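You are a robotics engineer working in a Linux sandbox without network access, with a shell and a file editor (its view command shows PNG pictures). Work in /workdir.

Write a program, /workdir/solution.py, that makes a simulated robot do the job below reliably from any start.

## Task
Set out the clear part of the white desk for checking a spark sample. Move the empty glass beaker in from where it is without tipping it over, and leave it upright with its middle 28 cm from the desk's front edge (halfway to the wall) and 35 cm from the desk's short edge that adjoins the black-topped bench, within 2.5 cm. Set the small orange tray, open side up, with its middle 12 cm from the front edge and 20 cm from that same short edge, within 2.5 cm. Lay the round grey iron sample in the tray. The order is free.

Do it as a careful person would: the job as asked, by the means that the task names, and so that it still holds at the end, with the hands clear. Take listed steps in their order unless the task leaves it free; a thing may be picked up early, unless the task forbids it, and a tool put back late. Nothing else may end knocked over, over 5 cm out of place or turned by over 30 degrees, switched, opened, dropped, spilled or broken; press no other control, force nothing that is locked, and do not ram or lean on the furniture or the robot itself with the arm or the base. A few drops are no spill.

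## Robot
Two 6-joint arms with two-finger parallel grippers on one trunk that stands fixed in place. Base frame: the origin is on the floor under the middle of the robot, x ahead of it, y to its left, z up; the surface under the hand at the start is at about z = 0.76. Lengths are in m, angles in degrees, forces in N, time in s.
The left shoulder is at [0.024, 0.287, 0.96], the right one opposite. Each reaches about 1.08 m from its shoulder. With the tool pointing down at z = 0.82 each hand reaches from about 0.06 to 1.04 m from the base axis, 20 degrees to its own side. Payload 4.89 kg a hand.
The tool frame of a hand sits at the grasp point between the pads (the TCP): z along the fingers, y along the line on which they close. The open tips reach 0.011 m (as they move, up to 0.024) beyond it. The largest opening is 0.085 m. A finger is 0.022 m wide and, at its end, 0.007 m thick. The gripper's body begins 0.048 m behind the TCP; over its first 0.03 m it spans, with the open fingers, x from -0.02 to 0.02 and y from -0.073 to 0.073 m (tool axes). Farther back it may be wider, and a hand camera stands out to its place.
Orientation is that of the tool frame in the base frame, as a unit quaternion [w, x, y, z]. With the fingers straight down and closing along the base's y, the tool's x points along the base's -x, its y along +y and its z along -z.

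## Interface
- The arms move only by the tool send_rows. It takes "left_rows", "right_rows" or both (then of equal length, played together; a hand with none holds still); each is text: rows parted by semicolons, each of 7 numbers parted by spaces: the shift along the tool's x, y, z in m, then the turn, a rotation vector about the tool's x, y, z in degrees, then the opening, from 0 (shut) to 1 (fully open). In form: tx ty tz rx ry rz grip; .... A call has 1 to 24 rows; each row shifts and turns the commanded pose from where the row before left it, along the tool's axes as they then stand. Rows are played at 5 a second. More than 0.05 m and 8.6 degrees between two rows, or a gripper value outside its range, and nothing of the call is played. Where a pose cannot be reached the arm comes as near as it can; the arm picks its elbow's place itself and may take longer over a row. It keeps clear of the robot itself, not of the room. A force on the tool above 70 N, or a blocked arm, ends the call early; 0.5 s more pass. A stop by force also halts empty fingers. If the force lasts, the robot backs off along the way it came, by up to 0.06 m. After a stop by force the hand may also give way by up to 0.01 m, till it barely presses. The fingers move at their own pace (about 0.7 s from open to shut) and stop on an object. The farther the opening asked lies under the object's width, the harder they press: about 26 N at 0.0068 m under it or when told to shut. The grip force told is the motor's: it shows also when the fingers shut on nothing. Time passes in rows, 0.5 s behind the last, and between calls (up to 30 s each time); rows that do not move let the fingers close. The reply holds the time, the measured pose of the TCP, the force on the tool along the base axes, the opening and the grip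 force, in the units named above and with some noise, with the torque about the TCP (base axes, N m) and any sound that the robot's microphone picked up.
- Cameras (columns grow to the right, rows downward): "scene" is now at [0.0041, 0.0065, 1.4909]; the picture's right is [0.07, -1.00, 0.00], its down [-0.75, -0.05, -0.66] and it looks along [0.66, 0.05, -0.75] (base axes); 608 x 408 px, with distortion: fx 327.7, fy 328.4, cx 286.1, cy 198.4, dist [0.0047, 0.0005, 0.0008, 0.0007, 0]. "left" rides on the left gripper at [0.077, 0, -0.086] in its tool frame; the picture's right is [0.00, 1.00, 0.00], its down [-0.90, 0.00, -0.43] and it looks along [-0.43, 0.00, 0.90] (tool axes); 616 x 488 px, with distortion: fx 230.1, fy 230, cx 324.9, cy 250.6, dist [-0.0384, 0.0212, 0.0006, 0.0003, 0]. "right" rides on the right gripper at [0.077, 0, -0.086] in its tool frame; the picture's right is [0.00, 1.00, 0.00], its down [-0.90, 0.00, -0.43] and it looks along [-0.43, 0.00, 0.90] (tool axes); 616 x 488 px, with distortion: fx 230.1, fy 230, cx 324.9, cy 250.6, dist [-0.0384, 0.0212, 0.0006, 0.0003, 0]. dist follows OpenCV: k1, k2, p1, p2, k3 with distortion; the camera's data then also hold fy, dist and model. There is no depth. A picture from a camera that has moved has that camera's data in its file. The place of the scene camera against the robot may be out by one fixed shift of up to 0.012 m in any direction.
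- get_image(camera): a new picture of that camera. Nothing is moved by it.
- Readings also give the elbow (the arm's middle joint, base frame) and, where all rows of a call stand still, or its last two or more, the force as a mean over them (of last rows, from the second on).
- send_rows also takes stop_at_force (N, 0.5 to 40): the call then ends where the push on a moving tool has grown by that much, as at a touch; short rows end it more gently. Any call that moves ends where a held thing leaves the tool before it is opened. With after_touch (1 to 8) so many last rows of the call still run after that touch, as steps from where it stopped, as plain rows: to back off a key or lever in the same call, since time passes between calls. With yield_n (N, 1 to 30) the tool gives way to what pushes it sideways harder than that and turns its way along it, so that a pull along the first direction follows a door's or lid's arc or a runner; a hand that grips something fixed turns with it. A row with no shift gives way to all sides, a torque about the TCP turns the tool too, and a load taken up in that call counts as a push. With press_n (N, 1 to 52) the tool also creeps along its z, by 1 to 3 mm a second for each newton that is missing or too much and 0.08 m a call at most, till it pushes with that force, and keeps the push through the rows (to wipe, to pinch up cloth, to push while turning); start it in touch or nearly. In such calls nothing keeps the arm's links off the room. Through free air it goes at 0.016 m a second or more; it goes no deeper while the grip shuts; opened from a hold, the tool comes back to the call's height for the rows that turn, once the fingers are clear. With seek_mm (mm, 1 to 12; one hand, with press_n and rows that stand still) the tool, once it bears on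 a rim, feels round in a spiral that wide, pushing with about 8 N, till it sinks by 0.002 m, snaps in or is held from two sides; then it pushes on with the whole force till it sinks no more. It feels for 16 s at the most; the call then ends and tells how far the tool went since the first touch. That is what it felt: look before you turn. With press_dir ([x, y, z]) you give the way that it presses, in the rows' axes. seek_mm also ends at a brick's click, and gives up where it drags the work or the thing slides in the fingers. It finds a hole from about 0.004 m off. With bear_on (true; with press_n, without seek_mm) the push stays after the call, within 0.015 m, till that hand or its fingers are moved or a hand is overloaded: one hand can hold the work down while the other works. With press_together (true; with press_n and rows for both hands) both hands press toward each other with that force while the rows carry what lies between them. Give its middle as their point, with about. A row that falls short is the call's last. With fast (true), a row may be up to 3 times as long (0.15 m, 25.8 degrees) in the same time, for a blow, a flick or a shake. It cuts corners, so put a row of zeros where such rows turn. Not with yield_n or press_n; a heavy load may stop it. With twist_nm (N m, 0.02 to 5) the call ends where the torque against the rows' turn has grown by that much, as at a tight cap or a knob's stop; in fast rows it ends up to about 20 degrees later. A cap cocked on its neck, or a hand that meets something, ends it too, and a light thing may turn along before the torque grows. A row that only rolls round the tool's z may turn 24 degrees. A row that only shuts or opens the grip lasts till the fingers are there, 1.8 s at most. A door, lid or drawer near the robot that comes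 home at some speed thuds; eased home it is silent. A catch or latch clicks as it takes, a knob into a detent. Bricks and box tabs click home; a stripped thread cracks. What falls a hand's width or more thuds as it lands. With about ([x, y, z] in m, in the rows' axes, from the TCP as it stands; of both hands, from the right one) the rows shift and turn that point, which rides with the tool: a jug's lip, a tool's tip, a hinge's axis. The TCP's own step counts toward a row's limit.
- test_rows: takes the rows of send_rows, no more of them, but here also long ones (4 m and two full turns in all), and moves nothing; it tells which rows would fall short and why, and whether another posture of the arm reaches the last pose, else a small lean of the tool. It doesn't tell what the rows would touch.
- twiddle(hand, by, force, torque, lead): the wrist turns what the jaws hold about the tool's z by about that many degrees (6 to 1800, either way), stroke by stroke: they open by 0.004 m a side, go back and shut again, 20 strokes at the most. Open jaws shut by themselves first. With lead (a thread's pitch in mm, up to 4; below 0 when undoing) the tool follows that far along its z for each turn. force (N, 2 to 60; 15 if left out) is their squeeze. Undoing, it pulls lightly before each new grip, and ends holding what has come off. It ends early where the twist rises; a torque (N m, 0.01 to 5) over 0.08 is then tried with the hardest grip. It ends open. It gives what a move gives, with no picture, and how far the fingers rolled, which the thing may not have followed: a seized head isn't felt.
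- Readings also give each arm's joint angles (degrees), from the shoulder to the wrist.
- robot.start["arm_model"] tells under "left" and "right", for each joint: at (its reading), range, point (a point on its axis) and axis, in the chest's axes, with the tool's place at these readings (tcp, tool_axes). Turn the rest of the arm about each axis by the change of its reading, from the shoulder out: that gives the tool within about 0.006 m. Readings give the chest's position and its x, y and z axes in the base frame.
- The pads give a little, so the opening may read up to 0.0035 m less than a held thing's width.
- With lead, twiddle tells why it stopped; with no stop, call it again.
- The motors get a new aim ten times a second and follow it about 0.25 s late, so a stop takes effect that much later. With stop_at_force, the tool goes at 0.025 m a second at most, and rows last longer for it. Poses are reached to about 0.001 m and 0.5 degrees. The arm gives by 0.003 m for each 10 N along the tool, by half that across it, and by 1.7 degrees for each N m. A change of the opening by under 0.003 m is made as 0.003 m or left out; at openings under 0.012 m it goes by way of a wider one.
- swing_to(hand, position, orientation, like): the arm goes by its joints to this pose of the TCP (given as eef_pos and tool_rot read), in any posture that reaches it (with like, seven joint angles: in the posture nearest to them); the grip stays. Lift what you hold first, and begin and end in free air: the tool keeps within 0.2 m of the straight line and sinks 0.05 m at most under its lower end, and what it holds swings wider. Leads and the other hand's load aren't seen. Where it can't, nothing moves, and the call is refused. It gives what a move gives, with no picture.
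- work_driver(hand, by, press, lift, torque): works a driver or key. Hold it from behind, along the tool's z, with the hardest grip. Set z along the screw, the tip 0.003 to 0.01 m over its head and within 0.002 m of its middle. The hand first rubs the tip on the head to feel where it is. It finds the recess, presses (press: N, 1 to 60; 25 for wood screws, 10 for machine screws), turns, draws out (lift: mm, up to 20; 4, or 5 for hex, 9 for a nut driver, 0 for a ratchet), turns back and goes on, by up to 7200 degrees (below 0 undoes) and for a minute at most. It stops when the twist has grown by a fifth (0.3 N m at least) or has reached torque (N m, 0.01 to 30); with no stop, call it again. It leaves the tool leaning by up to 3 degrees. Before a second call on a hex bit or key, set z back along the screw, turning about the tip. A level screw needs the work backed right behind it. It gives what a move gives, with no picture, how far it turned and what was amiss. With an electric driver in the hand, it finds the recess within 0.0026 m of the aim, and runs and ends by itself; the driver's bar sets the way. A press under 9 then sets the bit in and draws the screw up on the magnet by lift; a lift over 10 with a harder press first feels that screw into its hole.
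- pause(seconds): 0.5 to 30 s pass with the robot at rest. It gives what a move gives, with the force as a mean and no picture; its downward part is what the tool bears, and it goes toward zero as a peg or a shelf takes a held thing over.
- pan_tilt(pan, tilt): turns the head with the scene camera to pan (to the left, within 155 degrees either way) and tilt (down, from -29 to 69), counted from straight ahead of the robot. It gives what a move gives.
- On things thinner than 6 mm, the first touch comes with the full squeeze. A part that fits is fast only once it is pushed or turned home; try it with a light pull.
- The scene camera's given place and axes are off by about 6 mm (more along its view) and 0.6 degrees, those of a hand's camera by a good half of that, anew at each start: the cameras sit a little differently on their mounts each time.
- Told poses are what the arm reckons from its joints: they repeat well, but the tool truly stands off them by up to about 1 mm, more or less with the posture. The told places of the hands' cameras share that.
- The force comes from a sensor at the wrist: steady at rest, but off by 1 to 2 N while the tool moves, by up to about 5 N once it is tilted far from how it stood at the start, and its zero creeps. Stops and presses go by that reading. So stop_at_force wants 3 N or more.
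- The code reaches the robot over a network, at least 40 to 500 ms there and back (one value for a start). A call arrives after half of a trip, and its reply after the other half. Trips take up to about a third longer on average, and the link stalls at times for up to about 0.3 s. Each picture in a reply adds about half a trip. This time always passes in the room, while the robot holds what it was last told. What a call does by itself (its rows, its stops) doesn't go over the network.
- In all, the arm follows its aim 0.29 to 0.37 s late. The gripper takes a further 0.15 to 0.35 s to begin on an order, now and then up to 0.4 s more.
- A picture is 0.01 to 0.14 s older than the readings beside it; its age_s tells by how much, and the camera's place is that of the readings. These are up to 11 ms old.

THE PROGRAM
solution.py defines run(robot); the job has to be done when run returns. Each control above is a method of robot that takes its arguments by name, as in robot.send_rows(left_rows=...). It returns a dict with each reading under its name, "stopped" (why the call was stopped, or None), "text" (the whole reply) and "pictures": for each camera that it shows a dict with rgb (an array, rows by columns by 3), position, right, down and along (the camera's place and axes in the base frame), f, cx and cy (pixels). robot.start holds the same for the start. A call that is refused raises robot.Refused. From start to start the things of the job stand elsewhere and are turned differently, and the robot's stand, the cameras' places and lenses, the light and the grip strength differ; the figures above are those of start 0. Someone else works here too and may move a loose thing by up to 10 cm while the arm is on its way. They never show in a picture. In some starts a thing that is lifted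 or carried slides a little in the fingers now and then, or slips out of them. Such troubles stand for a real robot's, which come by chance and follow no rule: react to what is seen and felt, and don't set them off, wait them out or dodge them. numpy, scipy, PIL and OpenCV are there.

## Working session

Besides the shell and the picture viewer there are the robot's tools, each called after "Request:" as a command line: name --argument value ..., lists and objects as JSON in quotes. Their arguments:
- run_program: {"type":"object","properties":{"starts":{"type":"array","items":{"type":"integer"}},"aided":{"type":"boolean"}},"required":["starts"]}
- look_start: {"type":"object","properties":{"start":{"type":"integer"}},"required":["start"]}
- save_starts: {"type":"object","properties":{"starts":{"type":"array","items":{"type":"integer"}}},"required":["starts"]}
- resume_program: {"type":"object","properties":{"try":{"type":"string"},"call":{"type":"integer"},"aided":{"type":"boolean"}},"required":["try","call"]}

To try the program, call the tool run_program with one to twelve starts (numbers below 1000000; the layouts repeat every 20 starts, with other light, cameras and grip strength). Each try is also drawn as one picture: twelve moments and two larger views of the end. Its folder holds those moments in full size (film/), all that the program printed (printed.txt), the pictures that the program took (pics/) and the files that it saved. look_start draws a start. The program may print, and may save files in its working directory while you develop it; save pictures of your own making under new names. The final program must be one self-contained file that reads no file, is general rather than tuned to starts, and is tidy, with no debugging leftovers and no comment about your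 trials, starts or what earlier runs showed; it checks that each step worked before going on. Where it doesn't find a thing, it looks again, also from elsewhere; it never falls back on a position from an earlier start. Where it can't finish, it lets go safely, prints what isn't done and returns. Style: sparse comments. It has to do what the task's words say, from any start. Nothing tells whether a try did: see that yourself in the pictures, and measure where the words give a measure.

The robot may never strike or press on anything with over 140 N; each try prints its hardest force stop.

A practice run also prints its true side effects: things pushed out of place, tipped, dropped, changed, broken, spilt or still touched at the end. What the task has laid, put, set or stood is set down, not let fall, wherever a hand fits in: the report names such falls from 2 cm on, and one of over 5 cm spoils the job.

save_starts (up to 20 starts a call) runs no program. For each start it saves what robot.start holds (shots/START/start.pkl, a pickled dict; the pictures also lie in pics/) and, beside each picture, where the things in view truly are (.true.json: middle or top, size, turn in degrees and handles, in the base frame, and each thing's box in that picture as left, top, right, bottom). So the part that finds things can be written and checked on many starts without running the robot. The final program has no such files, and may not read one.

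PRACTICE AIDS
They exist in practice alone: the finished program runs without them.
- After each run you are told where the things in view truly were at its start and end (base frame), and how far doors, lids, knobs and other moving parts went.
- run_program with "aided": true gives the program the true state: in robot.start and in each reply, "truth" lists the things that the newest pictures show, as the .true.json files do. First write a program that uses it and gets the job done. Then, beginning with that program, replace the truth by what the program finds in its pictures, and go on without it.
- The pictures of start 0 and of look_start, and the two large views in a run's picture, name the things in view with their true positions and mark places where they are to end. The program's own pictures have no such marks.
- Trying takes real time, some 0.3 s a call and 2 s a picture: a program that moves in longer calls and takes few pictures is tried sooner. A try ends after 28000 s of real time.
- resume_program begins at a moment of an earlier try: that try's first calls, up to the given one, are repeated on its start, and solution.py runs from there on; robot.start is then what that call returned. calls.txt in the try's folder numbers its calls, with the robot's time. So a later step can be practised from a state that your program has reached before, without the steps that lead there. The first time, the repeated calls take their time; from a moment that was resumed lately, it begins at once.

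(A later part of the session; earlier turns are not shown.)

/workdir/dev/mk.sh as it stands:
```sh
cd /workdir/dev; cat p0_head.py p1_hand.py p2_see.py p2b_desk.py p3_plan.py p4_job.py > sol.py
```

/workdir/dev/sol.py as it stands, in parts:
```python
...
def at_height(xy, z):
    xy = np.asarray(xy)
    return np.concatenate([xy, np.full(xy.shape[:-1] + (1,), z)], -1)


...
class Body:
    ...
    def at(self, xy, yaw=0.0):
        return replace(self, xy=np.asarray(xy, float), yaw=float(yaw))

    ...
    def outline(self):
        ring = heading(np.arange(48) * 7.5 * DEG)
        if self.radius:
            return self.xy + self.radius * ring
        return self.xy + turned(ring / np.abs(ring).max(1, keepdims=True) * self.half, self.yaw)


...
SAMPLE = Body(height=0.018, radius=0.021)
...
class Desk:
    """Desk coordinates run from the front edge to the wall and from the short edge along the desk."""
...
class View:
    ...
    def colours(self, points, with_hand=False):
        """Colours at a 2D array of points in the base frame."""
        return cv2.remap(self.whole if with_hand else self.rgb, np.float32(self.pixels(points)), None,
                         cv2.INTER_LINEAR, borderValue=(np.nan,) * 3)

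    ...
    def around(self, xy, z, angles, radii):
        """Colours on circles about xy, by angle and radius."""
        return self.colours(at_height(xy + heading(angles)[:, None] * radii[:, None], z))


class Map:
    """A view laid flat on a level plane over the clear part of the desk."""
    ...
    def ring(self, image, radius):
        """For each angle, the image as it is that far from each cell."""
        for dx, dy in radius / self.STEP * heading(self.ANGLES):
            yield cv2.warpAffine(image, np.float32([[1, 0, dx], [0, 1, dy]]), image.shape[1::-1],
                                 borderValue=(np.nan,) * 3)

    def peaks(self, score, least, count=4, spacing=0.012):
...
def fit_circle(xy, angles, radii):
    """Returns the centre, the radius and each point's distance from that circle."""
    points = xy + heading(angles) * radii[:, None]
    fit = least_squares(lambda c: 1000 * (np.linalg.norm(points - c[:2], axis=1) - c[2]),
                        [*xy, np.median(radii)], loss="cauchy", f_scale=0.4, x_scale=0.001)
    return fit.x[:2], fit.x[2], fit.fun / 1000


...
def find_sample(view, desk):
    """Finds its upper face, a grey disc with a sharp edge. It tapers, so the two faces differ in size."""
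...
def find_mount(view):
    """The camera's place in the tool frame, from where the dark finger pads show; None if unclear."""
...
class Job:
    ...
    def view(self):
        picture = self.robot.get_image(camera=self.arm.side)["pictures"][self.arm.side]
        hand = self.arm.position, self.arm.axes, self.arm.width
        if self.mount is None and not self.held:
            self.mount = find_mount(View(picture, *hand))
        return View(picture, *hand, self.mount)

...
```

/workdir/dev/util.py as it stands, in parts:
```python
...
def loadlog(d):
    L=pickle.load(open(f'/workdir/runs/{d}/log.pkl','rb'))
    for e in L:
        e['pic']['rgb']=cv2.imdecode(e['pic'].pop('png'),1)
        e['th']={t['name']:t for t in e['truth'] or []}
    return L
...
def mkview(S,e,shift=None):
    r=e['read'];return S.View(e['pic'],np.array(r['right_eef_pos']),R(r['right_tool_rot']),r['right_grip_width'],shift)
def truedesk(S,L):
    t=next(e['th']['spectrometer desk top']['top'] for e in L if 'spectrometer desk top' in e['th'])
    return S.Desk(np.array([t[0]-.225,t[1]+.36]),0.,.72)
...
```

```bash
cd /workdir; ls runs | tail -20; for s in 7 17; do echo == $s; cat runs/022_start$s/printed.txt | head -40; ls runs/022_start$s | head -20; done; cat dev/crop.py dev/show.py dev/hook.py dev/modes.py
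```

```text
019_start115
019_start116
019_start117
019_start118
019_start119
020_start0
020_start11
020_start14
020_start16
020_start22
020_start9
021_start0
021_start14
021_start3
021_start9
022_start12
022_start17
022_start18
022_start7
022_start9
== 7
Trying again: stopped in row 4 (right hand): the held thing left the tool; the commanded pose is now the measu
Trying again: stopped in row 4 (right hand): the held thing left the tool; the commanded pose is now the measu
NOTE stood [0.556 0.012] axis -68 off tray 0.028
Trying again: forced on edge.
NOTE sample from [0.556 0.011] to [ 0.532 -0.092] yaw 19->19 tilt 0 w 0.018 merit -0.0233 cpu 0.1
Trying again: the sample is not seen under the hand.
Trying again: the sample is not where it was.
NOTE sample from [ 0.535 -0.094] to [ 0.532 -0.092] yaw -71->-71 tilt 35 w 0.042 merit 0.0158 cpu 0.2
Trying again: the sample is not seen under the hand.
Done: beaker and tray stand at their places and the sample lies in the tray.
calls.txt
film
film.png
log.pkl
pics
printed.txt
solution.py
trace.txt
== 17
Trying again: the sample is not where it was.
Trying again: stopped in row 5 (right hand): the held thing left the tool; the commanded pose is now the measu
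Trying again: stopped in row 4 (right hand): the held thing left the tool; the commanded pose is now the measu
NOTE stood [0.591 0.024] axis -97 off tray 0.034
Trying again: forced on edge.
NOTE sample from [0.594 0.023] to [ 0.629 -0.09 ] yaw 86->86 tilt 35 w 0.042 merit 0.0115 cpu 0.2
Trying again: the sample is not seen under the hand.
Done: beaker and tray stand at their places and the sample lies in the tray.
calls.txt
film
film.png
log.pkl
pics
printed.txt
solution.py
trace.txt
from util import *
import sol as S,sys
ims=[]
for a in sys.argv[1:]:
    d,ns=a.split(':');L=loadlog(d);desk=truedesk(S,L)
    m=next(m for m in (S.find_mount(mkview(S,e)) for e in L[:4]) if m is not None)
    for n in ns.split(','):
        e=next(e for e in L if e['n']==int(n));v=mkview(S,e,m);c=np.array(e['th']['spark sample']['centre'][:2])
        g=np.stack(np.meshgrid(np.arange(-.05,.05,.0004),np.arange(-.05,.05,.0004),indexing='ij'),-1)
        im=np.nan_to_num(v.colours(S.at_height(c+g,.778))*230).clip(0,255).astype(np.uint8)
        S.DBG.clear();b=S.find_sample(v,desk)
        cv2.putText(im,f'{d[-5:]} {n} {"ok" if b else "MISS"}',(5,14),0,.45,(0,0,255),1)
        cv2.putText(im,str(np.round(S.DBG.get('sample',[0])[:3],3)),(5,240),0,.45,(0,0,255),1);ims.append(im)
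sheet(ims,6)
from util import *
import sol as S,sys
ims=[]
for a in sys.argv[1:]:
    d,ns=a.split(':');d=os.path.basename(glob.glob('../runs/'+d)[0])
    L=loadlog(d)
    for n in ns.split(','):
        e=next(e for e in L if e['n']==int(n));im=e['pic']['rgb'].copy()
        cv2.putText(im,f'{d} {n}',(5,18),0,.55,(0,0,255),1);ims.append(im)
sheet(ims,3,scale=.85)

# ---- development logging
import pickle as _pk, time as _tm
if 'TRUTH' not in globals(): TRUTH = {}
_LOG = []
class _Spy:
    def __init__(s, r):
        s.r = r; s.start = r.start; s.Refused = r.Refused; s.last = r.start; s.n = 0
    def _truth(s, o):
        if o.get('truth'):
            TRUTH.clear(); TRUTH.update({t['name']: t for t in o['truth']})
    def send_rows(s, **k):
        o = s.r.send_rows(**k); s.last = o; s.n += 1
        h = 'right' if 'right_rows' in k else 'left'
        snd = [l for l in o['text'].split('\n') if 'sound' in l.lower() or 'heard' in l.lower()]
        print('  #%d t=%.1f' % (s.n, o['t']), h[0], k[h + '_rows'].count(';') + 1, 'F' if 'stop_at_force' in k else '', o[h + '_eef_pos'], 'w', o[h + '_grip_width'], o[h + '_finger_force'], o[h + '_contact_force'], (o['stopped'] or '')[:150], *snd)
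        return o
    def get_image(s, camera):
        o = s.r.get_image(camera=camera); s.n += 1; s._truth(o)
        p = dict(o['pictures'][camera]); rgb = p.pop('rgb'); p['png'] = cv2.imencode('.png', rgb)[1]
        _LOG.append(dict(n=s.n, pic=p, truth=o.get('truth'), holding=_JOB[0].held and _JOB[0].held.name, read={k: v for k, v in s.last.items() if k.startswith('right_')}))
        print('  #%d picture' % s.n, *['%s %s %s %s' % (t['name'].split()[-1], t['centre'], t['yaw'], t['tilt']) for t in o.get('truth') or [] if t['name'] in ('lab beaker', 'small sample tray', 'spark sample')])
        return o
    def __getattr__(s, a):
        s.n += 1
        return getattr(s.r, a)
_JOB = [None]
_init = Job.__init__
def _i(self, robot):
    _JOB[0] = self; _init(self, robot)
Job.__init__ = _i
_next = Planner.next_move
def _n(self, things):
    t = _tm.process_time(); m = _next(self, things); g = m.grasp
    print('NOTE' if things[m.name].on_edge else 'MOVE', m.name, 'from', things[m.name].xy.round(3), 'to', m.end.xy.round(3), 'yaw %.0f->%.0f tilt %.0f w %.3f merit %.4f cpu %.1f' % (g.pose(things[m.name])[3] / DEG, g.pose(m.end)[3] / DEG, g.tilt / DEG, g.width, m.merit, _tm.process_time() - t))
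    return m
Planner.next_move = _n
_look = Job.look
def _l(self, *a, **k):
    f = _look(self, *a, **k)
    print('     seen', *['%s %s %.0f' % (n, b.xy.round(4), b.yaw / DEG) for n, b in f.items()])
    return f
Job.look = _l
_md = Job.measure_desk
def _m(self):
    d = _md(self)
    print('DESK', d.corner.round(4), round(d.yaw / DEG, 2), round(d.clear_length, 3), 'mount', None if self.mount is None else ((self.mount - (.077, 0, -.086)) * 1e3).round(1))
    return d
Job.measure_desk = _m
_run = run
def run(robot):
    import io, contextlib
    buf = io.StringIO()
    try:
        with contextlib.redirect_stdout(buf):
            _run(_Spy(robot))
    finally:
        open('trace.txt', 'w').write(buf.getvalue())
        _pk.dump(_LOG, open('log.pkl', 'wb'))
        print('\n'.join(l[:110] for l in buf.getvalue().split('\n') if l.startswith(('Try', 'Done', 'Not', 'NOTE'))))

# ---- forced paths (development)
_grasps = grasps
if 'pinch' in MODE:
    def grasps(name): return [g for g in _grasps(name) if name != 'tray' or g.width < .01 and ('short' not in MODE or abs(g.offset[0]) > .04)]
if 'tilt' in MODE:
    def grasps(name): return [g for g in _grasps(name) if abs(g.tilt) > 20 * DEG and g.width > .01]
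if 'aside' in MODE:
    _todo = ['sample_in', 'tray', 'beaker']
    def _nm(self, things):
        while _todo:
            k = _todo.pop(0)
            ms = self.sequence([('sample', None)] if k == 'sample_in' else [(k, self.free_spot(k, things, things[k].xy))], things)
            print('NOTE forced', k, bool(ms))
            if ms: return ms[0]
        return _n(self, things)
    Planner.next_move = _nm
if 'back' in MODE:
    _sd = Job.set_down; _once = set()
    def _s(self):
        if self.held.name not in _once:
            _once.add(self.held.name); raise Setback('forced put back')
        _sd(self)
    Job.set_down = _s
if 'high' in MODE:
    LIFTS = (0.12,)
if 'drop' in MODE:
    _send = Arm.send; _dropped = set()
    def _se(self, rows, **o):
        j = _JOB[0]
        if j.held and j.held.name not in _dropped and len(rows) > 7 and not o:
            _dropped.add(j.held.name); k = len(rows) // 2
            gs = [self.opening / FULL_OPEN] * (k - 2) + [j.held.grasp.opening / FULL_OPEN] * 4
            self.reading = self.robot.send_rows(right_rows=';'.join(' '.join('%.5f' % v for v in (*r, g)) for r, g in zip(rows, gs)))
            if 'regrip' in MODE: _send(self, [[0] * 6] * 3)
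            return 'forced drop'
        return _send(self, rows, **o)
    Arm.send = _se
if 'rim' in MODE:
    _sd2 = Job.set_down; _did = []
    def _s2(self):
        if self.held.name == 'sample' and not _did:
            _did.append(1)
            rng = np.random.default_rng(int(self.robot.start['right_eef_pos'][0] * 1e4 + self.desk.corner[1] * 1e6))
            d = rng.uniform(-.009, .009); side = rng.integers(2)
            off = np.array([.036 + d, rng.uniform(-.03, .03)]) if side else np.array([rng.uniform(-.012, .012), -.056 - d])
            print('NOTE rim drop', side, round(d * 1e3, 1), off.round(3))
            self.arm.move(self.arm.pose + (*off, 0, 0, 0), step=.011)
            self.arm.set_fingers(.075); self.trail = []
            raise Setback('forced drop on the rim')
        _sd2(self)
    Job.set_down = _s2
if 'edge' in MODE:
    _sd3 = Job.set_down; _stood = []; _g3 = grasps
    def grasps(*a):
        gs = list(_g3(*a))
        if not _stood and abs(gs[0].width - .042) < .001:
            return [g for g in gs if g.tilt > 30 * DEG]
        return gs
    def _s3(self):
        if self.held.name == 'sample' and not _stood:
            _stood.append(1); arm = self.arm; g0 = self.held.grasp
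            rng = np.random.default_rng(int(self.robot.start['right_eef_pos'][0] * 1e4 + abs(self.desk.corner[1]) * 1e6))
            here = self.things['sample']; p0 = g0.pose(here)
            c = (at_height(here.xy, DESK_Z + .009) - p0[:3]) @ tool_axes(*p0[3:])
            obstacles = self.planner.obstacles('sample', self.things); tray = self.things['tray']
            inside = 'in' in MODE.split() 
            for k in range(20000):
                yaw = rng.uniform(-110, 110) * DEG; tilt = -52 * DEG
                xy = tray.xy + rng.uniform(-1, 1, 2) * (.09, .13)
                if inside != (tray.outside(xy) < 0) or self.desk.coordinates(xy)[0] < .05: continue
                o = tool_axes(yaw, tilt) @ c
                g = Grasp(-o[:2], .021 + .003 * inside - o[2], yaw, tilt, .042, .05, 0)
                b = Body(.041, (.009, .021)).at(xy, 0)
                if inside or tray.outside(xy) < .045:
                    if self.planner.merit(g, SAMPLE.at(xy), obstacles, False) is not None and self.planner.clearance(g, [SAMPLE.at(xy)], obstacles, False)[0] > (.004 if inside else .006) and tray.gap(at_height(b.at(xy, yaw).outline(), DESK_Z)).min() > .003: break
            else:
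                print('NOTE no place'); return _sd3(self)
            p = g.pose(b); print('NOTE stood', xy.round(3), 'axis', round(yaw / DEG), 'off tray', round(float(tray.outside(xy)), 3))
            arm.move(raised(arm.pose, DESK_Z + .15)); arm.move(np.array([*p[:2], DESK_Z + .15, yaw, 0])); arm.move(raised(p, DESK_Z + .15), step=.02)
            arm.move(raised(p, p[2] + .03), step=.015); arm.feel_to(raised(p, p[2] - .006), step=.0025)
            arm.set_fingers(.05); arm.move(raised(arm.pose, TRAVEL_Z), step=.01); arm.move(np.array([*arm.pose[:4], 0])); self.trail = []
            if 'look' in MODE:
                arm.set_fingers(FULL_OPEN); self.held = None
                for pose in self.survey_poses(self.desk)[:5] + self.survey_poses(self.desk)[-2:]:
                    arm.travel(pose); self.view()
                for dy, t in ((0, -24), (90, 0), (0, 24)):
                    q = np.array([*xy, TRAVEL_Z, wrapped(yaw + dy * DEG, np.pi), t * DEG])
                    arm.travel(q); self.view()
                    if t <= 0 and np.linalg.norm(xy - self.things['beaker'].xy) > .17:
                        arm.move(raised(q, DESK_Z + .081)); self.view()
                raise GiveUp('looked')
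            raise Setback('forced on edge')
        _sd3(self)
    Job.set_down = _s3
```

```bash
cd /workdir; for s in 7 17; do echo == $s; awk '/forced on edge/{f=1} f' runs/022_start$s/trace.txt | grep -v ' t=' | cut -c1-230; done
```

```text
== 7
Trying again: forced on edge.
  #98 picture beaker [0.721, -0.051, 0.807] -108.0 0 tray [0.56, 0.096, 0.772] -90.0 0 sample [0.555, 0.012, 0.78] -156.0 84
     seen
  #100 picture beaker [0.721, -0.051, 0.807] -108.0 0 tray [0.56, 0.096, 0.772] -90.0 0 sample [0.555, 0.012, 0.78] -156.0 84
     seen beaker [ 0.7214 -0.0524] 0
  #102 picture beaker [0.721, -0.051, 0.807] -108.0 0 tray [0.56, 0.096, 0.772] -90.0 0 sample [0.555, 0.012, 0.78] -156.0 84
     seen tray [0.5607 0.0953] 90
  #104 picture beaker [0.721, -0.051, 0.807] -108.0 0 tray [0.56, 0.096, 0.772] -90.0 0 sample [0.555, 0.012, 0.78] -156.0 84
     seen beaker [ 0.7211 -0.0525] 0
  #106 picture beaker [0.721, -0.051, 0.807] -108.0 0 tray [0.56, 0.096, 0.772] -90.0 0 sample [0.555, 0.012, 0.78] -156.0 84
     seen
  #108 picture beaker [0.721, -0.051, 0.807] -108.0 0 tray [0.56, 0.096, 0.772] -90.0 0 sample [0.555, 0.012, 0.78] -156.0 84
     seen
  #110 picture beaker [0.721, -0.051, 0.807] -108.0 0 tray [0.56, 0.096, 0.772] -90.0 0 sample [0.555, 0.012, 0.78] -156.0 84
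     seen
  #112 picture beaker [0.721, -0.051, 0.807] -108.0 0 tray [0.56, 0.096, 0.772] -90.0 0 sample [0.555, 0.012, 0.78] -156.0 84
     seen beaker [ 0.7215 -0.0523] 0
  #114 picture beaker [0.721, -0.051, 0.807] -108.0 0 tray [0.56, 0.096, 0.772] -90.0 0 sample [0.555, 0.012, 0.78] -156.0 84
     seen beaker [ 0.7215 -0.053 ] 0 tray [0.5628 0.0998] -90
  #116 picture beaker [0.721, -0.051, 0.807] -108.0 0 tray [0.56, 0.096, 0.772] -90.0 0 sample [0.555, 0.012, 0.78] -156.0 84
     seen beaker [ 0.7215 -0.0544] 0 tray [0.561  0.0956] 90
  #118 picture beaker [0.721, -0.051, 0.807] -108.0 0 tray [0.56, 0.096, 0.772] -90.0 0 sample [0.555, 0.012, 0.78] -156.0 84
     seen beaker [ 0.7224 -0.0527] 0 tray [0.562  0.0953] -90
NOTE sample from [0.556 0.011] to [ 0.532 -0.092] yaw 19->19 tilt 0 w 0.018 merit -0.0233 cpu 0.1
  #120 picture beaker [0.721, -0.051, 0.807] -108.0 0 tray [0.56, 0.096, 0.772] -90.0 0 sample [0.555, 0.012, 0.78] -156.0 84
     seen tray [0.5617 0.0969] 90
  #122 picture beaker [0.721, -0.051, 0.807] -108.0 0 tray [0.56, 0.096, 0.772] -90.0 0 sample [0.555, 0.012, 0.78] -156.0 84
     seen
  #125 picture beaker [0.721, -0.051, 0.807] -108.0 0 tray [0.56, 0.096, 0.772] -90.0 0 sample [0.555, 0.012, 0.78] -156.0 84
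     seen
  #129 picture beaker [0.721, -0.051, 0.807] -108.0 0 tray [0.56, 0.096, 0.772] -90.0 0 sample [0.533, -0.093, 0.806] -156.0 83
     seen
  #135 picture beaker [0.721, -0.051, 0.807] -108.0 0 tray [0.56, 0.096, 0.772] -90.0 0 sample [0.535, -0.092, 0.78] -157.0 84
     seen
  #137 picture beaker [0.721, -0.051, 0.807] -108.0 0 tray [0.56, 0.096, 0.772] -90.0 0 sample [0.535, -0.092, 0.78] -157.0 84
     seen beaker [ 0.7216 -0.0519] 0
  #139 picture beaker [0.721, -0.051, 0.807] -108.0 0 tray [0.56, 0.096, 0.772] -90.0 0 sample [0.535, -0.092, 0.78] -157.0 84
     seen tray [0.5606 0.0954] -90
  #141 picture beaker [0.721, -0.051, 0.807] -108.0 0 tray [0.56, 0.096, 0.772] -90.0 0 sample [0.535, -0.092, 0.78] -157.0 84
     seen beaker [ 0.7215 -0.053 ] 0
  #143 picture beaker [0.721, -0.051, 0.807] -108.0 0 tray [0.56, 0.096, 0.772] -90.0 0 sample [0.535, -0.092, 0.78] -157.0 84
     seen
  #145 picture beaker [0.721, -0.051, 0.807] -108.0 0 tray [0.56, 0.096, 0.772] -90.0 0 sample [0.535, -0.092, 0.78] -157.0 84
     seen sample [ 0.5373 -0.1005] 0
MOVE sample from [ 0.537 -0.1  ] to [0.561 0.095] yaw 0->0 tilt 0 w 0.042 merit 0.0076 cpu 0.7
  #147 picture beaker [0.721, -0.051, 0.807] -108.0 0 tray [0.56, 0.096, 0.772] -90.0 0 sample [0.535, -0.092, 0.78] -157.0 84
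     seen tray [0.5612 0.0968] 90
Trying again: the sample is not seen under the hand.
  #149 picture beaker [0.721, -0.051, 0.807] -108.0 0 tray [0.56, 0.096, 0.772] -90.0 0 sample [0.535, -0.092, 0.78] -157.0 84
     seen
  #151 picture beaker [0.721, -0.051, 0.807] -108.0 0 tray [0.56, 0.096, 0.772] -90.0 0 sample [0.535, -0.092, 0.78] -157.0 84
     seen beaker [ 0.7213 -0.0525] 0
  #153 picture beaker [0.721, -0.051, 0.807] -108.0 0 tray [0.56, 0.096, 0.772] -90.0 0 sample [0.535, -0.092, 0.78] -157.0 84
     seen tray [0.5612 0.0952] 90
  #155 picture beaker [0.721, -0.051, 0.807] -108.0 0 tray [0.56, 0.096, 0.772] -90.0 0 sample [0.535, -0.092, 0.78] -157.0 84
     seen beaker [ 0.7206 -0.0533] 0
  #157 picture beaker [0.721, -0.051, 0.807] -108.0 0 tray [0.56, 0.096, 0.772] -90.0 0 sample [0.535, -0.092, 0.78] -157.0 84
     seen
  #159 picture beaker [0.721, -0.051, 0.807] -108.0 0 tray [0.56, 0.096, 0.772] -90.0 0 sample [0.535, -0.092, 0.78] -157.0 84
     seen sample [ 0.5372 -0.1008] 0
MOVE sample from [ 0.537 -0.101] to [0.561 0.095] yaw -15->-0 tilt 0 w 0.042 merit 0.0073 cpu 0.8
  #161 picture beaker [0.721, -0.051, 0.807] -108.0 0 tray [0.56, 0.096, 0.772] -90.0 0 sample [0.535, -0.092, 0.78] -157.0 84
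     seen tray [0.5609 0.0963] 90
Trying again: the sample is not where it was.
NOTE sample from [ 0.535 -0.094] to [ 0.532 -0.092] yaw -71->-71 tilt 35 w 0.042 merit 0.0158 cpu 0.2
  #163 picture beaker [0.721, -0.051, 0.807] -108.0 0 tray [0.56, 0.096, 0.772] -90.0 0 sample [0.535, -0.092, 0.78] -157.0 84
     seen
  #165 picture beaker [0.721, -0.051, 0.807] -108.0 0 tray [0.56, 0.096, 0.772] -90.0 0 sample [0.535, -0.092, 0.78] -157.0 84
     seen sample [ 0.534  -0.0908] 0
  #168 picture beaker [0.721, -0.051, 0.807] -108.0 0 tray [0.56, 0.096, 0.772] -90.0 0 sample [0.535, -0.092, 0.78] -157.0 84
     seen
  #172 picture beaker [0.721, -0.051, 0.807] -108.0 0 tray [0.56, 0.096, 0.772] -90.0 0 sample [0.529, -0.085, 0.805] -155.0 84
     seen
  #179 picture beaker [0.721, -0.051, 0.807] -108.0 0 tray [0.56, 0.096, 0.772] -90.0 0 sample [0.531, -0.093, 0.769] 173.0 180
     seen sample [ 0.531  -0.0952] 0
  #181 picture beaker [0.721, -0.051, 0.807] -108.0 0 tray [0.56, 0.096, 0.772] -90.0 0 sample [0.531, -0.093, 0.769] 173.0 180
     seen beaker [ 0.7213 -0.0531] 0
  #183 picture beaker [0.721, -0.051, 0.807] -108.0 0 tray [0.56, 0.096, 0.772] -90.0 0 sample [0.531, -0.093, 0.769] 173.0 180
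     seen tray [0.5611 0.0948] -90 sample [ 0.5303 -0.0944] 0
MOVE sample from [ 0.53  -0.094] to [0.561 0.095] yaw 15->0 tilt 0 w 0.042 merit 0.0073 cpu 0.8
  #185 picture beaker [0.721, -0.051, 0.807] -108.0 0 tray [0.56, 0.096, 0.772] -90.0 0 sample [0.531, -0.093, 0.769] 173.0 180
     seen tray [0.562  0.0949] 90 sample [ 0.5313 -0.0946] 0
  #187 picture beaker [0.721, -0.051, 0.807] -108.0 0 tray [0.56, 0.096, 0.772] -90.0 0 sample [0.531, -0.093, 0.769] 173.0 180
     seen
Trying again: the sample is not seen under the hand.
  #191 picture beaker [0.721, -0.051, 0.807] -108.0 0 tray [0.56, 0.096, 0.772] -90.0 0 sample [0.531, -0.093, 0.769] 173.0 180
     seen beaker [ 0.7215 -0.0528] 0
  #193 picture beaker [0.721, -0.051, 0.807] -108.0 0 tray [0.56, 0.096, 0.772] -90.0 0 sample [0.531, -0.093, 0.769] 173.0 180
     seen tray [0.5608 0.0956] 90 sample [ 0.5299 -0.0939] 0
MOVE sample from [ 0.53  -0.094] to [0.561 0.096] yaw -30->-0 tilt 0 w 0.042 merit 0.0070 cpu 1.0
  #195 picture beaker [0.721, -0.051, 0.807] -108.0 0 tray [0.56, 0.096, 0.772] -90.0 0 sample [0.531, -0.093, 0.769] 173.0 180
     seen tray [0.561  0.0954] 90 sample [ 0.5304 -0.0946] 0
  #197 picture beaker [0.721, -0.051, 0.807] -108.0 0 tray [0.56, 0.096, 0.772] -90.0 0 sample [0.531, -0.093, 0.769] 173.0 180
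     seen sample [ 0.5312 -0.094 ] 0
  #200 picture beaker [0.721, -0.051, 0.807] -108.0 0 tray [0.56, 0.096, 0.772] -90.0 0 sample [0.531, -0.093, 0.769] 173.0 180
     seen
  #204 picture beaker [0.721, -0.051, 0.807] -108.0 0 tray [0.56, 0.096, 0.772] -90.0 0 sample [0.561, 0.095, 0.81] -157.0 180
     seen tray [0.5613 0.0955] -90
  #211 picture beaker [0.721, -0.051, 0.807] -108.0 0 tray [0.56, 0.096, 0.772] -90.0 0 sample [0.561, 0.096, 0.773] -157.0 180
     seen beaker [ 0.7213 -0.0528] 0
  #213 picture beaker [0.721, -0.051, 0.807] -108.0 0 tray [0.56, 0.096, 0.772] -90.0 0 sample [0.561, 0.096, 0.773] -157.0 180
     seen tray [0.5611 0.0956] -90 sample [0.5623 0.0957] 0
Done: beaker and tray stand at their places and the sample lies in the tray.
== 17
Trying again: forced on edge.
  #119 picture beaker [0.818, -0.051, 0.807] 74.0 0 tray [0.658, 0.1, 0.772] -90.0 0 sample [0.596, 0.024, 0.78] 0.0 84
     seen
  #121 picture beaker [0.818, -0.051, 0.807] 74.0 0 tray [0.658, 0.1, 0.772] -90.0 0 sample [0.596, 0.024, 0.78] 0.0 84
     seen beaker [ 0.8179 -0.0487] 0
  #123 picture beaker [0.818, -0.051, 0.807] 74.0 0 tray [0.658, 0.1, 0.772] -90.0 0 sample [0.596, 0.024, 0.78] 0.0 84
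     seen tray [0.6575 0.0993] -89
  #125 picture beaker [0.818, -0.051, 0.807] 74.0 0 tray [0.658, 0.1, 0.772] -90.0 0 sample [0.596, 0.024, 0.78] 0.0 84
     seen beaker [ 0.818  -0.0508] 0
  #127 picture beaker [0.818, -0.051, 0.807] 74.0 0 tray [0.658, 0.1, 0.772] -90.0 0 sample [0.596, 0.024, 0.78] 0.0 84
     seen
  #129 picture beaker [0.818, -0.051, 0.807] 74.0 0 tray [0.658, 0.1, 0.772] -90.0 0 sample [0.596, 0.024, 0.78] 0.0 84
     seen
  #131 picture beaker [0.818, -0.051, 0.807] 74.0 0 tray [0.658, 0.1, 0.772] -90.0 0 sample [0.596, 0.024, 0.78] 0.0 84
     seen
  #133 picture beaker [0.818, -0.051, 0.807] 74.0 0 tray [0.658, 0.1, 0.772] -90.0 0 sample [0.596, 0.024, 0.78] 0.0 84
     seen beaker [ 0.8181 -0.0485] 0
  #135 picture beaker [0.818, -0.051, 0.807] 74.0 0 tray [0.658, 0.1, 0.772] -90.0 0 sample [0.596, 0.024, 0.78] 0.0 84
     seen beaker [ 0.8186 -0.0503] 0
  #137 picture beaker [0.818, -0.051, 0.807] 74.0 0 tray [0.658, 0.1, 0.772] -90.0 0 sample [0.596, 0.024, 0.78] 0.0 84
     seen beaker [ 0.8189 -0.0495] 0 tray [0.6577 0.0995] -90
  #139 picture beaker [0.818, -0.051, 0.807] 74.0 0 tray [0.658, 0.1, 0.772] -90.0 0 sample [0.596, 0.024, 0.78] 0.0 84
     seen tray [0.6571 0.1008] -89
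NOTE sample from [0.594 0.023] to [ 0.629 -0.09 ] yaw 86->86 tilt 35 w 0.042 merit 0.0115 cpu 0.2
  #141 picture beaker [0.818, -0.051, 0.807] 74.0 0 tray [0.658, 0.1, 0.772] -90.0 0 sample [0.596, 0.024, 0.78] 0.0 84
     seen tray [0.6587 0.0997] -90
  #143 picture beaker [0.818, -0.051, 0.807] 74.0 0 tray [0.658, 0.1, 0.772] -90.0 0 sample [0.596, 0.024, 0.78] 0.0 84
     seen tray [0.6586 0.1009] 90
  #146 picture beaker [0.818, -0.051, 0.807] 74.0 0 tray [0.658, 0.1, 0.772] -90.0 0 sample [0.596, 0.024, 0.78] 0.0 84
     seen
  #150 picture beaker [0.818, -0.051, 0.807] 74.0 0 tray [0.658, 0.1, 0.772] -90.0 0 sample [0.63, -0.091, 0.805] -4.0 84
     seen tray [0.6605 0.0969] -86
  #157 picture beaker [0.818, -0.051, 0.807] 74.0 0 tray [0.658, 0.1, 0.772] -90.0 0 sample [0.63, -0.092, 0.769] 23.0 0
     seen sample [ 0.6285 -0.0915] 0
  #159 picture beaker [0.818, -0.051, 0.807] 74.0 0 tray [0.658, 0.1, 0.772] -90.0 0 sample [0.63, -0.092, 0.769] 23.0 0
     seen beaker [ 0.8178 -0.0487] 0
  #161 picture beaker [0.818, -0.051, 0.807] 74.0 0 tray [0.658, 0.1, 0.772] -90.0 0 sample [0.63, -0.092, 0.769] 23.0 0
     seen tray [0.6575 0.0998] -90 sample [ 0.6297 -0.0922] 0
MOVE sample from [ 0.63  -0.092] to [0.658 0.1  ] yaw 0->0 tilt 0 w 0.042 merit 0.0076 cpu 0.7
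  #163 picture beaker [0.818, -0.051, 0.807] 74.0 0 tray [0.658, 0.1, 0.772] -90.0 0 sample [0.63, -0.092, 0.769] 23.0 0
     seen tray [0.6574 0.1016] -90 sample [ 0.6297 -0.0924] 0
  #165 picture beaker [0.818, -0.051, 0.807] 74.0 0 tray [0.658, 0.1, 0.772] -90.0 0 sample [0.63, -0.092, 0.769] 23.0 0
     seen
Trying again: the sample is not seen under the hand.
  #169 picture beaker [0.818, -0.051, 0.807] 74.0 0 tray [0.658, 0.1, 0.772] -90.0 0 sample [0.63, -0.092, 0.769] 23.0 0
     seen sample [ 0.6282 -0.0915] 0
  #171 picture beaker [0.818, -0.051, 0.807] 74.0 0 tray [0.658, 0.1, 0.772] -90.0 0 sample [0.63, -0.092, 0.769] 23.0 0
     seen beaker [ 0.8181 -0.0489] 0
  #173 picture beaker [0.818, -0.051, 0.807] 74.0 0 tray [0.658, 0.1, 0.772] -90.0 0 sample [0.63, -0.092, 0.769] 23.0 0
     seen tray [0.6569 0.0995] -90 sample [ 0.6294 -0.0924] 0
MOVE sample from [ 0.629 -0.092] to [0.657 0.1  ] yaw 15->0 tilt 0 w 0.042 merit 0.0073 cpu 0.8
  #175 picture beaker [0.818, -0.051, 0.807] 74.0 0 tray [0.658, 0.1, 0.772] -90.0 0 sample [0.63, -0.092, 0.769] 23.0 0
     seen tray [0.6575 0.1007] -90 sample [ 0.6296 -0.0925] 0
  #177 picture beaker [0.818, -0.051, 0.807] 74.0 0 tray [0.658, 0.1, 0.772] -90.0 0 sample [0.63, -0.092, 0.769] 23.0 0
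     seen sample [ 0.6302 -0.0925] 0
  #180 picture beaker [0.818, -0.051, 0.807] 74.0 0 tray [0.658, 0.1, 0.772] -90.0 0 sample [0.63, -0.092, 0.769] 23.0 0
     seen sample [ 0.6304 -0.0925] 0
  #184 picture beaker [0.818, -0.051, 0.807] 74.0 0 tray [0.658, 0.1, 0.772] -90.0 0 sample [0.657, 0.1, 0.811] 8.0 0
     seen tray [0.6581 0.0992] -90
  #191 picture beaker [0.818, -0.051, 0.807] 74.0 0 tray [0.658, 0.1, 0.772] -90.0 0 sample [0.658, 0.1, 0.773] 8.0 0
     seen
  #193 picture beaker [0.818, -0.051, 0.807] 74.0 0 tray [0.658, 0.1, 0.772] -90.0 0 sample [0.658, 0.1, 0.773] 8.0 0
     seen beaker [ 0.8177 -0.049 ] 0
  #195 picture beaker [0.818, -0.051, 0.807] 74.0 0 tray [0.658, 0.1, 0.772] -90.0 0 sample [0.658, 0.1, 0.773] 8.0 0
     seen tray [0.6571 0.0995] -89 sample [0.6577 0.1001] 0
Done: beaker and tray stand at their places and the sample lies in the tray.
```

```bash
cd /workdir/dev; sh mk.sh; python crop.py 022_start7:145,147,185,187,197 022_start17:163,165,175,177,191,195; cp /tmp/z.png /tmp/z_a.png; python show.py 022_start7:187,197 022_start17:165,177,191,195
```

```text
(no output)
```

View /tmp/z_a.png

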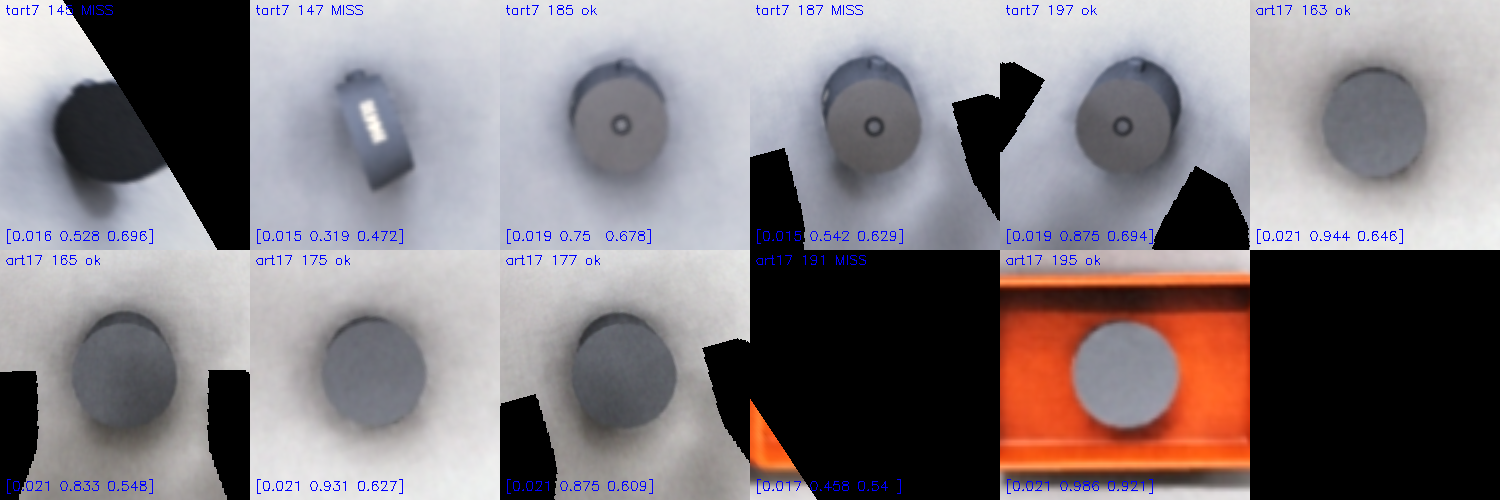

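View /tmp/z.png

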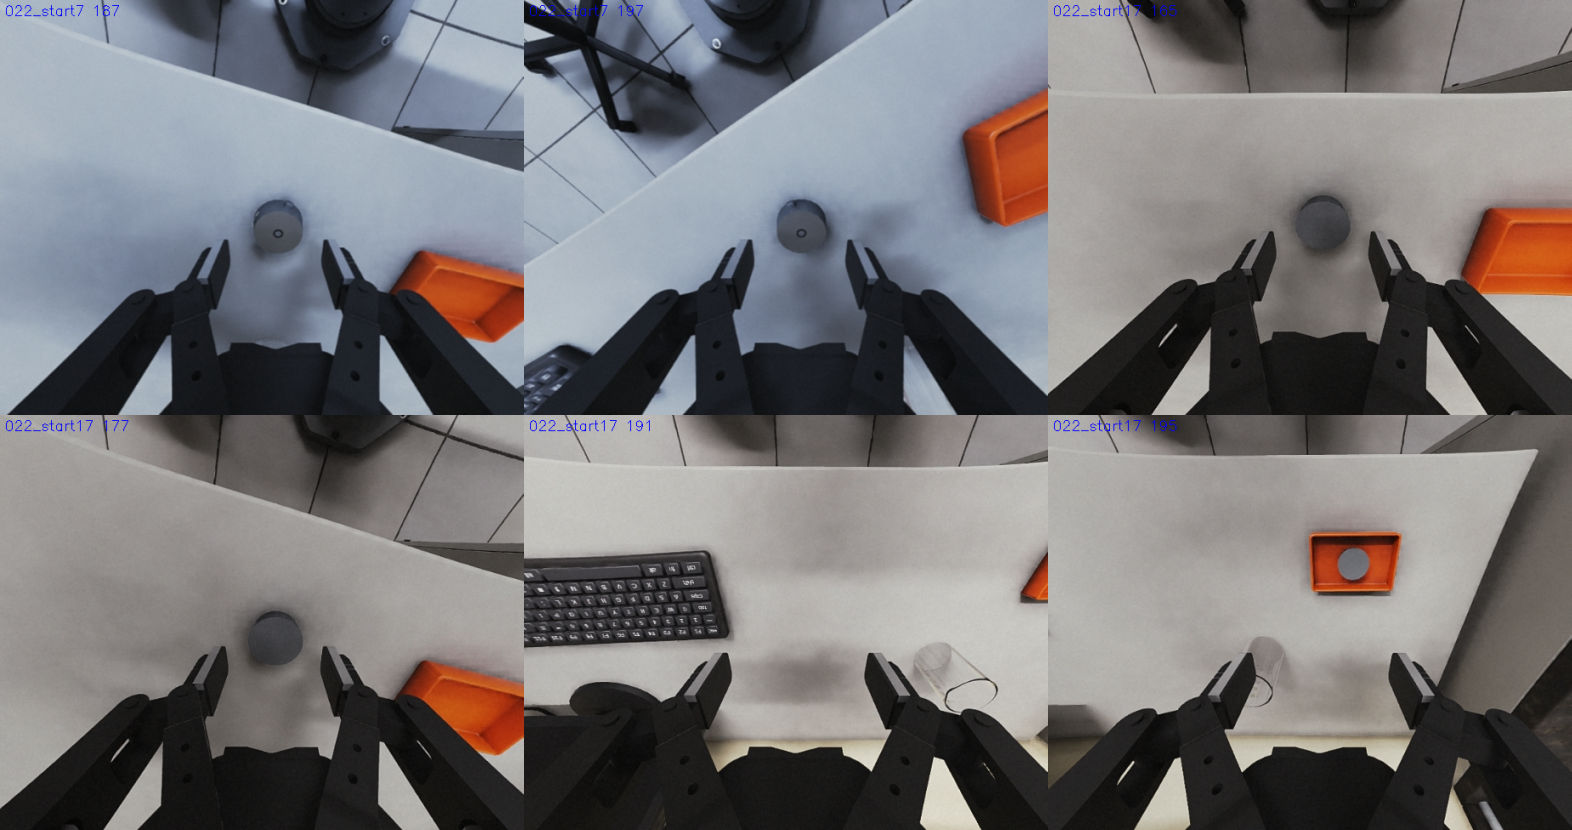

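```bash
cd /workdir/dev; cat util.py t_all.py; grep DESK ../runs/022_start17/trace.txt ../runs/022_start7/trace.txt; nproc; diff <(sed -n '/^def find_sample(/,/^def is_orange/p' final_v1.py) <(sed -n '/^def find_sample(/,/^def is_orange/p' p2_see.py)
```

```text
import json,pickle,numpy as np,cv2
from scipy.spatial.transform import Rotation as Rot
def load(s):
    d=pickle.load(open(f'/workdir/shots/{s}/start.pkl','rb'))
    th={}
    for c in ['scene','left','right']:
        for t in json.load(open(f'/workdir/shots/{s}/pics/000_{c}.true.json'))['things']:
            th.setdefault(t['name'],t)
    return d,th
def proj(p,P):
    P=np.asarray(P,float)-p['position']
    z=P@p['along'];x=P@p['right']/z;y=P@p['down']/z
    k1,k2,p1,p2,k3=p['dist'];r2=x*x+y*y;g=1+k1*r2+k2*r2*r2+k3*r2**3
    return np.stack([p['f']*(x*g+2*p1*x*y+p2*(r2+2*x*x))+p['cx'],p['fy']*(y*g+p1*(r2+2*y*y)+2*p2*x*y)+p['cy']],-1)
def R(q): return Rot.from_quat([q[1],q[2],q[3],q[0]]).as_matrix()
def loadlog(d):
    L=pickle.load(open(f'/workdir/runs/{d}/log.pkl','rb'))
    for e in L:
        e['pic']['rgb']=cv2.imdecode(e['pic'].pop('png'),1)
        e['th']={t['name']:t for t in e['truth'] or []}
    return L
def sheet(ims,cols,path='/tmp/z.png',scale=1):
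    ims=[cv2.resize(i,None,fx=scale,fy=scale,interpolation=cv2.INTER_AREA if scale<1 else cv2.INTER_CUBIC) if scale!=1 else i for i in ims]
    while len(ims)%cols: ims.append(ims[0]*0)
    cv2.imwrite(path,np.vstack([np.hstack(ims[i:i+cols]) for i in range(0,len(ims),cols)])[...,::-1])
import glob,os
NAMES={'beaker':'lab beaker','tray':'small sample tray','sample':'spark sample'}
def mkview(S,e,shift=None):
    r=e['read'];return S.View(e['pic'],np.array(r['right_eef_pos']),R(r['right_tool_rot']),r['right_grip_width'],shift)
def truedesk(S,L):
    t=next(e['th']['spectrometer desk top']['top'] for e in L if 'spectrometer desk top' in e['th'])
    return S.Desk(np.array([t[0]-.225,t[1]+.36]),0.,.72)
def truexy(n,t):
    c=np.array(t['centre'][:2])
    if n=='beaker': c=c+.002*np.array([np.cos(np.radians(t['yaw'])),np.sin(np.radians(t['yaw']))])
    return c
from util import *
import sol as S,sys
from multiprocessing import Pool
def one(d):
    out=[]
    L=loadlog(d);desk=truedesk(S,L)
    m=next(m for m in (S.find_mount(mkview(S,e)) for e in L[:4]) if m is not None)
    for e in L:
        v=mkview(S,e,m)
        for n,f in S.FINDERS.items():
            if e['holding']==n: continue
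            t=e['th'].get(NAMES[n]);S.DBG.clear();b=f(v,desk)
            if b is None:
                if t:
                    ring=S.at_height(getattr(S,n.upper()).at(t['centre'][:2],np.radians(t['yaw'])).outline(),t['foot_top_z'][1])
                    vis=np.isfinite(v.colours(ring[None])[0,:,0]).mean()
                    out.append((d,e['n'],n,'miss',vis,v.tcp[2],e['holding'],S.DBG.get(n,())[:3]))
            else:
                err=np.linalg.norm(b.xy-truexy(n,t)) if t else 1
                out.append((d,e['n'],n,'ok' if err<.008 else 'FALSE',err,v.tcp[2],e['holding'],S.DBG.get(n,())[:6 if n=='sample' else 3]))
    return out
if __name__=='__main__':
    cv2.setNumThreads(1)
    ds=sorted(os.path.basename(x) for p in sys.argv[1:] for x in glob.glob('../runs/'+p))
    r=sum(Pool(4).map(one,ds),[])
    pickle.dump(r,open('/tmp/all.pkl','wb'))
    for n in S.FINDERS:
        ok=[x[4] for x in r if x[2]==n and x[3]=='ok']
        print(n,'ok',len(ok),'err mean %.1f max %.1f'%(np.mean(ok)*1e3,np.max(ok)*1e3))
        for x in r:
            if x[2]==n and (x[3]=='FALSE' or x[3]=='miss' and x[4]>.75): print('  ',x[0],x[1],x[3],'%.3f z%.3f'%x[4:6],x[6] or '',np.round(x[7],3))
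../runs/022_start17/trace.txt:DESK [0.5383 0.2994] 0.04 0.706 mount [-3.6  1.2 -4.3]
../runs/022_start7/trace.txt:DESK [0.4412 0.2977] 0.04 0.708 mount [ 2.1  0.2 -3.6]
2
24a25
>         DBG['sample'] = (size, close.sum() / 72, score.max())
```

```bash
cd /workdir/dev; cat > t_s1.py <<'E'
from util import *
import sol as S
def dbg(view, desk, c):
    S_=S
    z, least, most = S.SAMPLE.top, S.SAMPLE.radius - 0.0025, S.SAMPLE.radius
    flat = S.Map(view, desk, z)
    smooth = cv2.GaussianBlur(flat.rgb, (0, 0), 0.8)
    middle = cv2.blur(np.nan_to_num(smooth), (11, 11))
    steps, uneven = [], []
    for inside, outside in zip(flat.ring(smooth, least - 0.0025), flat.ring(smooth, most + 0.002)):
        steps.append(np.abs(outside - inside).sum(-1) / (middle.sum(-1) + 0.1))
        uneven.append(np.abs(inside - middle).sum(-1) / (middle.sum(-1) + 0.1))
    marks = (np.array(steps) / 0.25).clip(0, 1) - (np.array(uneven) / 0.4).clip(0, 1)
    grey = (middle.min(-1) > 0.55 * middle.max(-1)) & (middle[..., 1] > 0.15) & (middle[..., 1] < 0.9)
    score = grey * np.nansum(marks, 0) / np.maximum(np.isfinite(marks).sum(0), 0.8 * len(marks))
    angles, radii = np.arange(72) * 5 * S.DEG, np.arange(least - 0.006, most + 0.006, 0.00025)
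    for xy in flat.peaks(score, 0.3):
        print(' peak',((xy-c)*1e3).round(1))
        for it in range(3):
            rgb = view.around(xy, z, angles, radii)
            change = np.nan_to_num(np.abs(rgb[:, 4:] - rgb[:, :-4]).sum(-1))
            strong = change > np.maximum(0.3 * change.max(1, keepdims=True), 0.04)
            crest = strong[:, 1:-1] & (change[:, 1:-1] >= change[:, :-2]) & (change[:, 1:-1] > change[:, 2:])
            found = crest.any(1)
            r=radii[3:-3][crest.argmax(1)]
            centre, size, errors = S.fit_circle(xy, angles[found], r[found])
            print('   ',found.mean().round(2),((centre-c)*1e3).round(1),round(size*1e3,1),(np.abs(errors)<.0013).sum()/72, (r*1e3).round().astype(int)[::2] if it==0 else '')
            xy=centre
np.set_printoptions(linewidth=200)
for d,n,desk in (('022_start17',165,S.Desk(np.array([.5383,.2994]),.04*S.DEG,.706)),('022_start7',187,S.Desk(np.array([.4412,.2977]),.04*S.DEG,.708))):
    L=loadlog(d);m=next(m for m in (S.find_mount(mkview(S,e)) for e in L[:4]) if m is not None)
    e=next(e for e in L if e['n']==n);v=mkview(S,e,m);c=np.array(e['th']['spark sample']['centre'][:2])
    print(d,n,S.find_sample(v,desk));dbg(v,desk,c)
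E
python t_s1.py
```

```text
022_start17 165 Body(height=0.018, half=(0.0, 0.0), radius=0.021, wall=0.0, on_edge=False, xy=array([ 0.63018638, -0.09240655]), yaw=0.0)
 peak [-4.9 -1. ]
    0.97 [ 0.2 -0.4] 21.0 0.8194444444444444 [13 13 15 26 26 25 24 23 22 21 20 19 18 18 17 17 17 16 16 16 16 16 17 17 17 15 19 20 21 22 22 23 25 24 17 23]
    1.0 [ 0.3 -0.4] 21.1 0.9166666666666666 
    1.0 [ 0.2 -0.4] 21.1 0.9027777777777778 
 peak [ 8.6 -1. ]
    0.97 [ 0.6 -0.4] 21.0 0.625 [15 16 14 14 15 15 17 18 19 20 22 23 25 26 21 16 14 18 14 17 22 23 13 25 24 22 20 19 17 18 15 14 14 15 16 16]
    1.0 [ 0.3 -0.4] 21.1 0.875 
    1.0 [ 0.3 -0.4] 21.1 0.9027777777777778 
022_start7 187 None
 peak [-4.5 -1.7]
    0.99 [-2.7 -2.7] 22.4 0.4166666666666667 [25 24 24 24 24 23 22 21 20 20 19 19 17 17 21 21 22 20 14 23 23 23 23 22 16 16 17 17 18 20 20 21 23 23 23 13]
    0.99 [ 0.3 -0.6] 19.1 0.7361111111111112 
    0.94 [ 0.4 -0.6] 19.1 0.8472222222222222 
 peak [12.  -1.7]
    0.92 [13.8 -1.6] 15.7 0.3888888888888889 [18 13 17 15 14 15 17 19 14 17 19 21 23 26 13 21 14 14 13 14 13 13 26 23 21 18 16 15 15 13 17 18 17 15 16 18]
    0.94 [14.  -2.1] 15.3 0.5416666666666666 
    0.92 [14.  -2.2] 15.3 0.5416666666666666 
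 peak [ 10.5 -13.7]
    0.89 [ 10.9 -12.9] 14.6 0.5833333333333334 [15 16 16 14 14 15 16 22 26 13 25 18 15 15 14 13 18 25 16 20 16 14 13 13 14 13 13 14 13 14 15 15 13 13 15 15]
    0.86 [ 11.  -12.9] 14.2 0.5972222222222222 
    0.85 [ 11. -13.] 14.2 0.5972222222222222 
```

```bash
cd /workdir/dev; cat > t_s2.py <<'E'
from util import *
import sol as S,sys
from multiprocessing import Pool
def cands(view, desk):
    z, least, most = S.SAMPLE.top, S.SAMPLE.radius - 0.0025, S.SAMPLE.radius
    flat = S.Map(view, desk, z)
    smooth = cv2.GaussianBlur(flat.rgb, (0, 0), 0.8)
    middle = cv2.blur(np.nan_to_num(smooth), (11, 11))
    steps, uneven = [], []
    for inside, outside in zip(flat.ring(smooth, least - 0.0025), flat.ring(smooth, most + 0.002)):
        steps.append(np.abs(outside - inside).sum(-1) / (middle.sum(-1) + 0.1))
        uneven.append(np.abs(inside - middle).sum(-1) / (middle.sum(-1) + 0.1))
    marks = (np.array(steps) / 0.25).clip(0, 1) - (np.array(uneven) / 0.4).clip(0, 1)
    grey = (middle.min(-1) > 0.55 * middle.max(-1)) & (middle[..., 1] > 0.15) & (middle[..., 1] < 0.9)
    score = grey * np.nansum(marks, 0) / np.maximum(np.isfinite(marks).sum(0), 0.8 * len(marks))
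    angles, radii = np.arange(72) * 5 * S.DEG, np.arange(least - 0.006, most + 0.006, 0.00025)
    out=[]
    for xy in flat.peaks(score, 0.3):
        seq=[]
        for it in range(3):
            rgb = view.around(xy, z, angles, radii)
            change = np.nan_to_num(np.abs(rgb[:, 4:] - rgb[:, :-4]).sum(-1))
            strong = change > np.maximum(0.3 * change.max(1, keepdims=True), 0.04)
            crest = strong[:, 1:-1] & (change[:, 1:-1] >= change[:, :-2]) & (change[:, 1:-1] > change[:, 2:])
            found = crest.any(1)
            if found.mean()<.6: break
            r=radii[3:-3][crest.argmax(1)]
            xy, size, errors = S.fit_circle(xy, angles[found], r[found])
            seq.append((xy,size,(np.abs(errors)<.0013).sum()/72,(np.abs(errors)<.0007).sum()/72))
        out.append(seq)
    return out
def one(d):
    out=[]
    try: L=loadlog(d);desk=truedesk(S,L)
    except Exception: return out
    m=next((m for m in (S.find_mount(mkview(S,e)) for e in L[:4]) if m is not None),None)
    for e in L:
        if e.get('holding')=='sample' or 'holding' not in e: continue
        v=mkview(S,e,m);t=e['th'].get('spark sample');b=e['th'].get('lab beaker')
        vis=0
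        if t:
            ring=S.at_height(S.SAMPLE.at(t['centre'][:2]).outline(),t['foot_top_z'][1]);vis=np.isfinite(v.colours(ring[None])[0,:,0]).mean()
        out.append(dict(d=d,n=e['n'],t=t and (t['centre'],t['tilt']),b=b and b['centre'],vis=vis,z=v.tcp[2],c=cands(v,desk)))
    return out
if __name__=='__main__':
    cv2.setNumThreads(1)
    ds=sorted(os.path.basename(os.path.dirname(x)) for x in glob.glob('../runs/*/log.pkl'))
    print(len(ds))
    r=sum(Pool(2).map(one,ds,1),[])
    pickle.dump(r,open('/tmp/s2.pkl','wb'));print(len(r))
E
time python t_s2.py
```

```text
79
Still running in the background as job /tmp/bash_jobs.1000/1538612e8576 (pid 5914).
```

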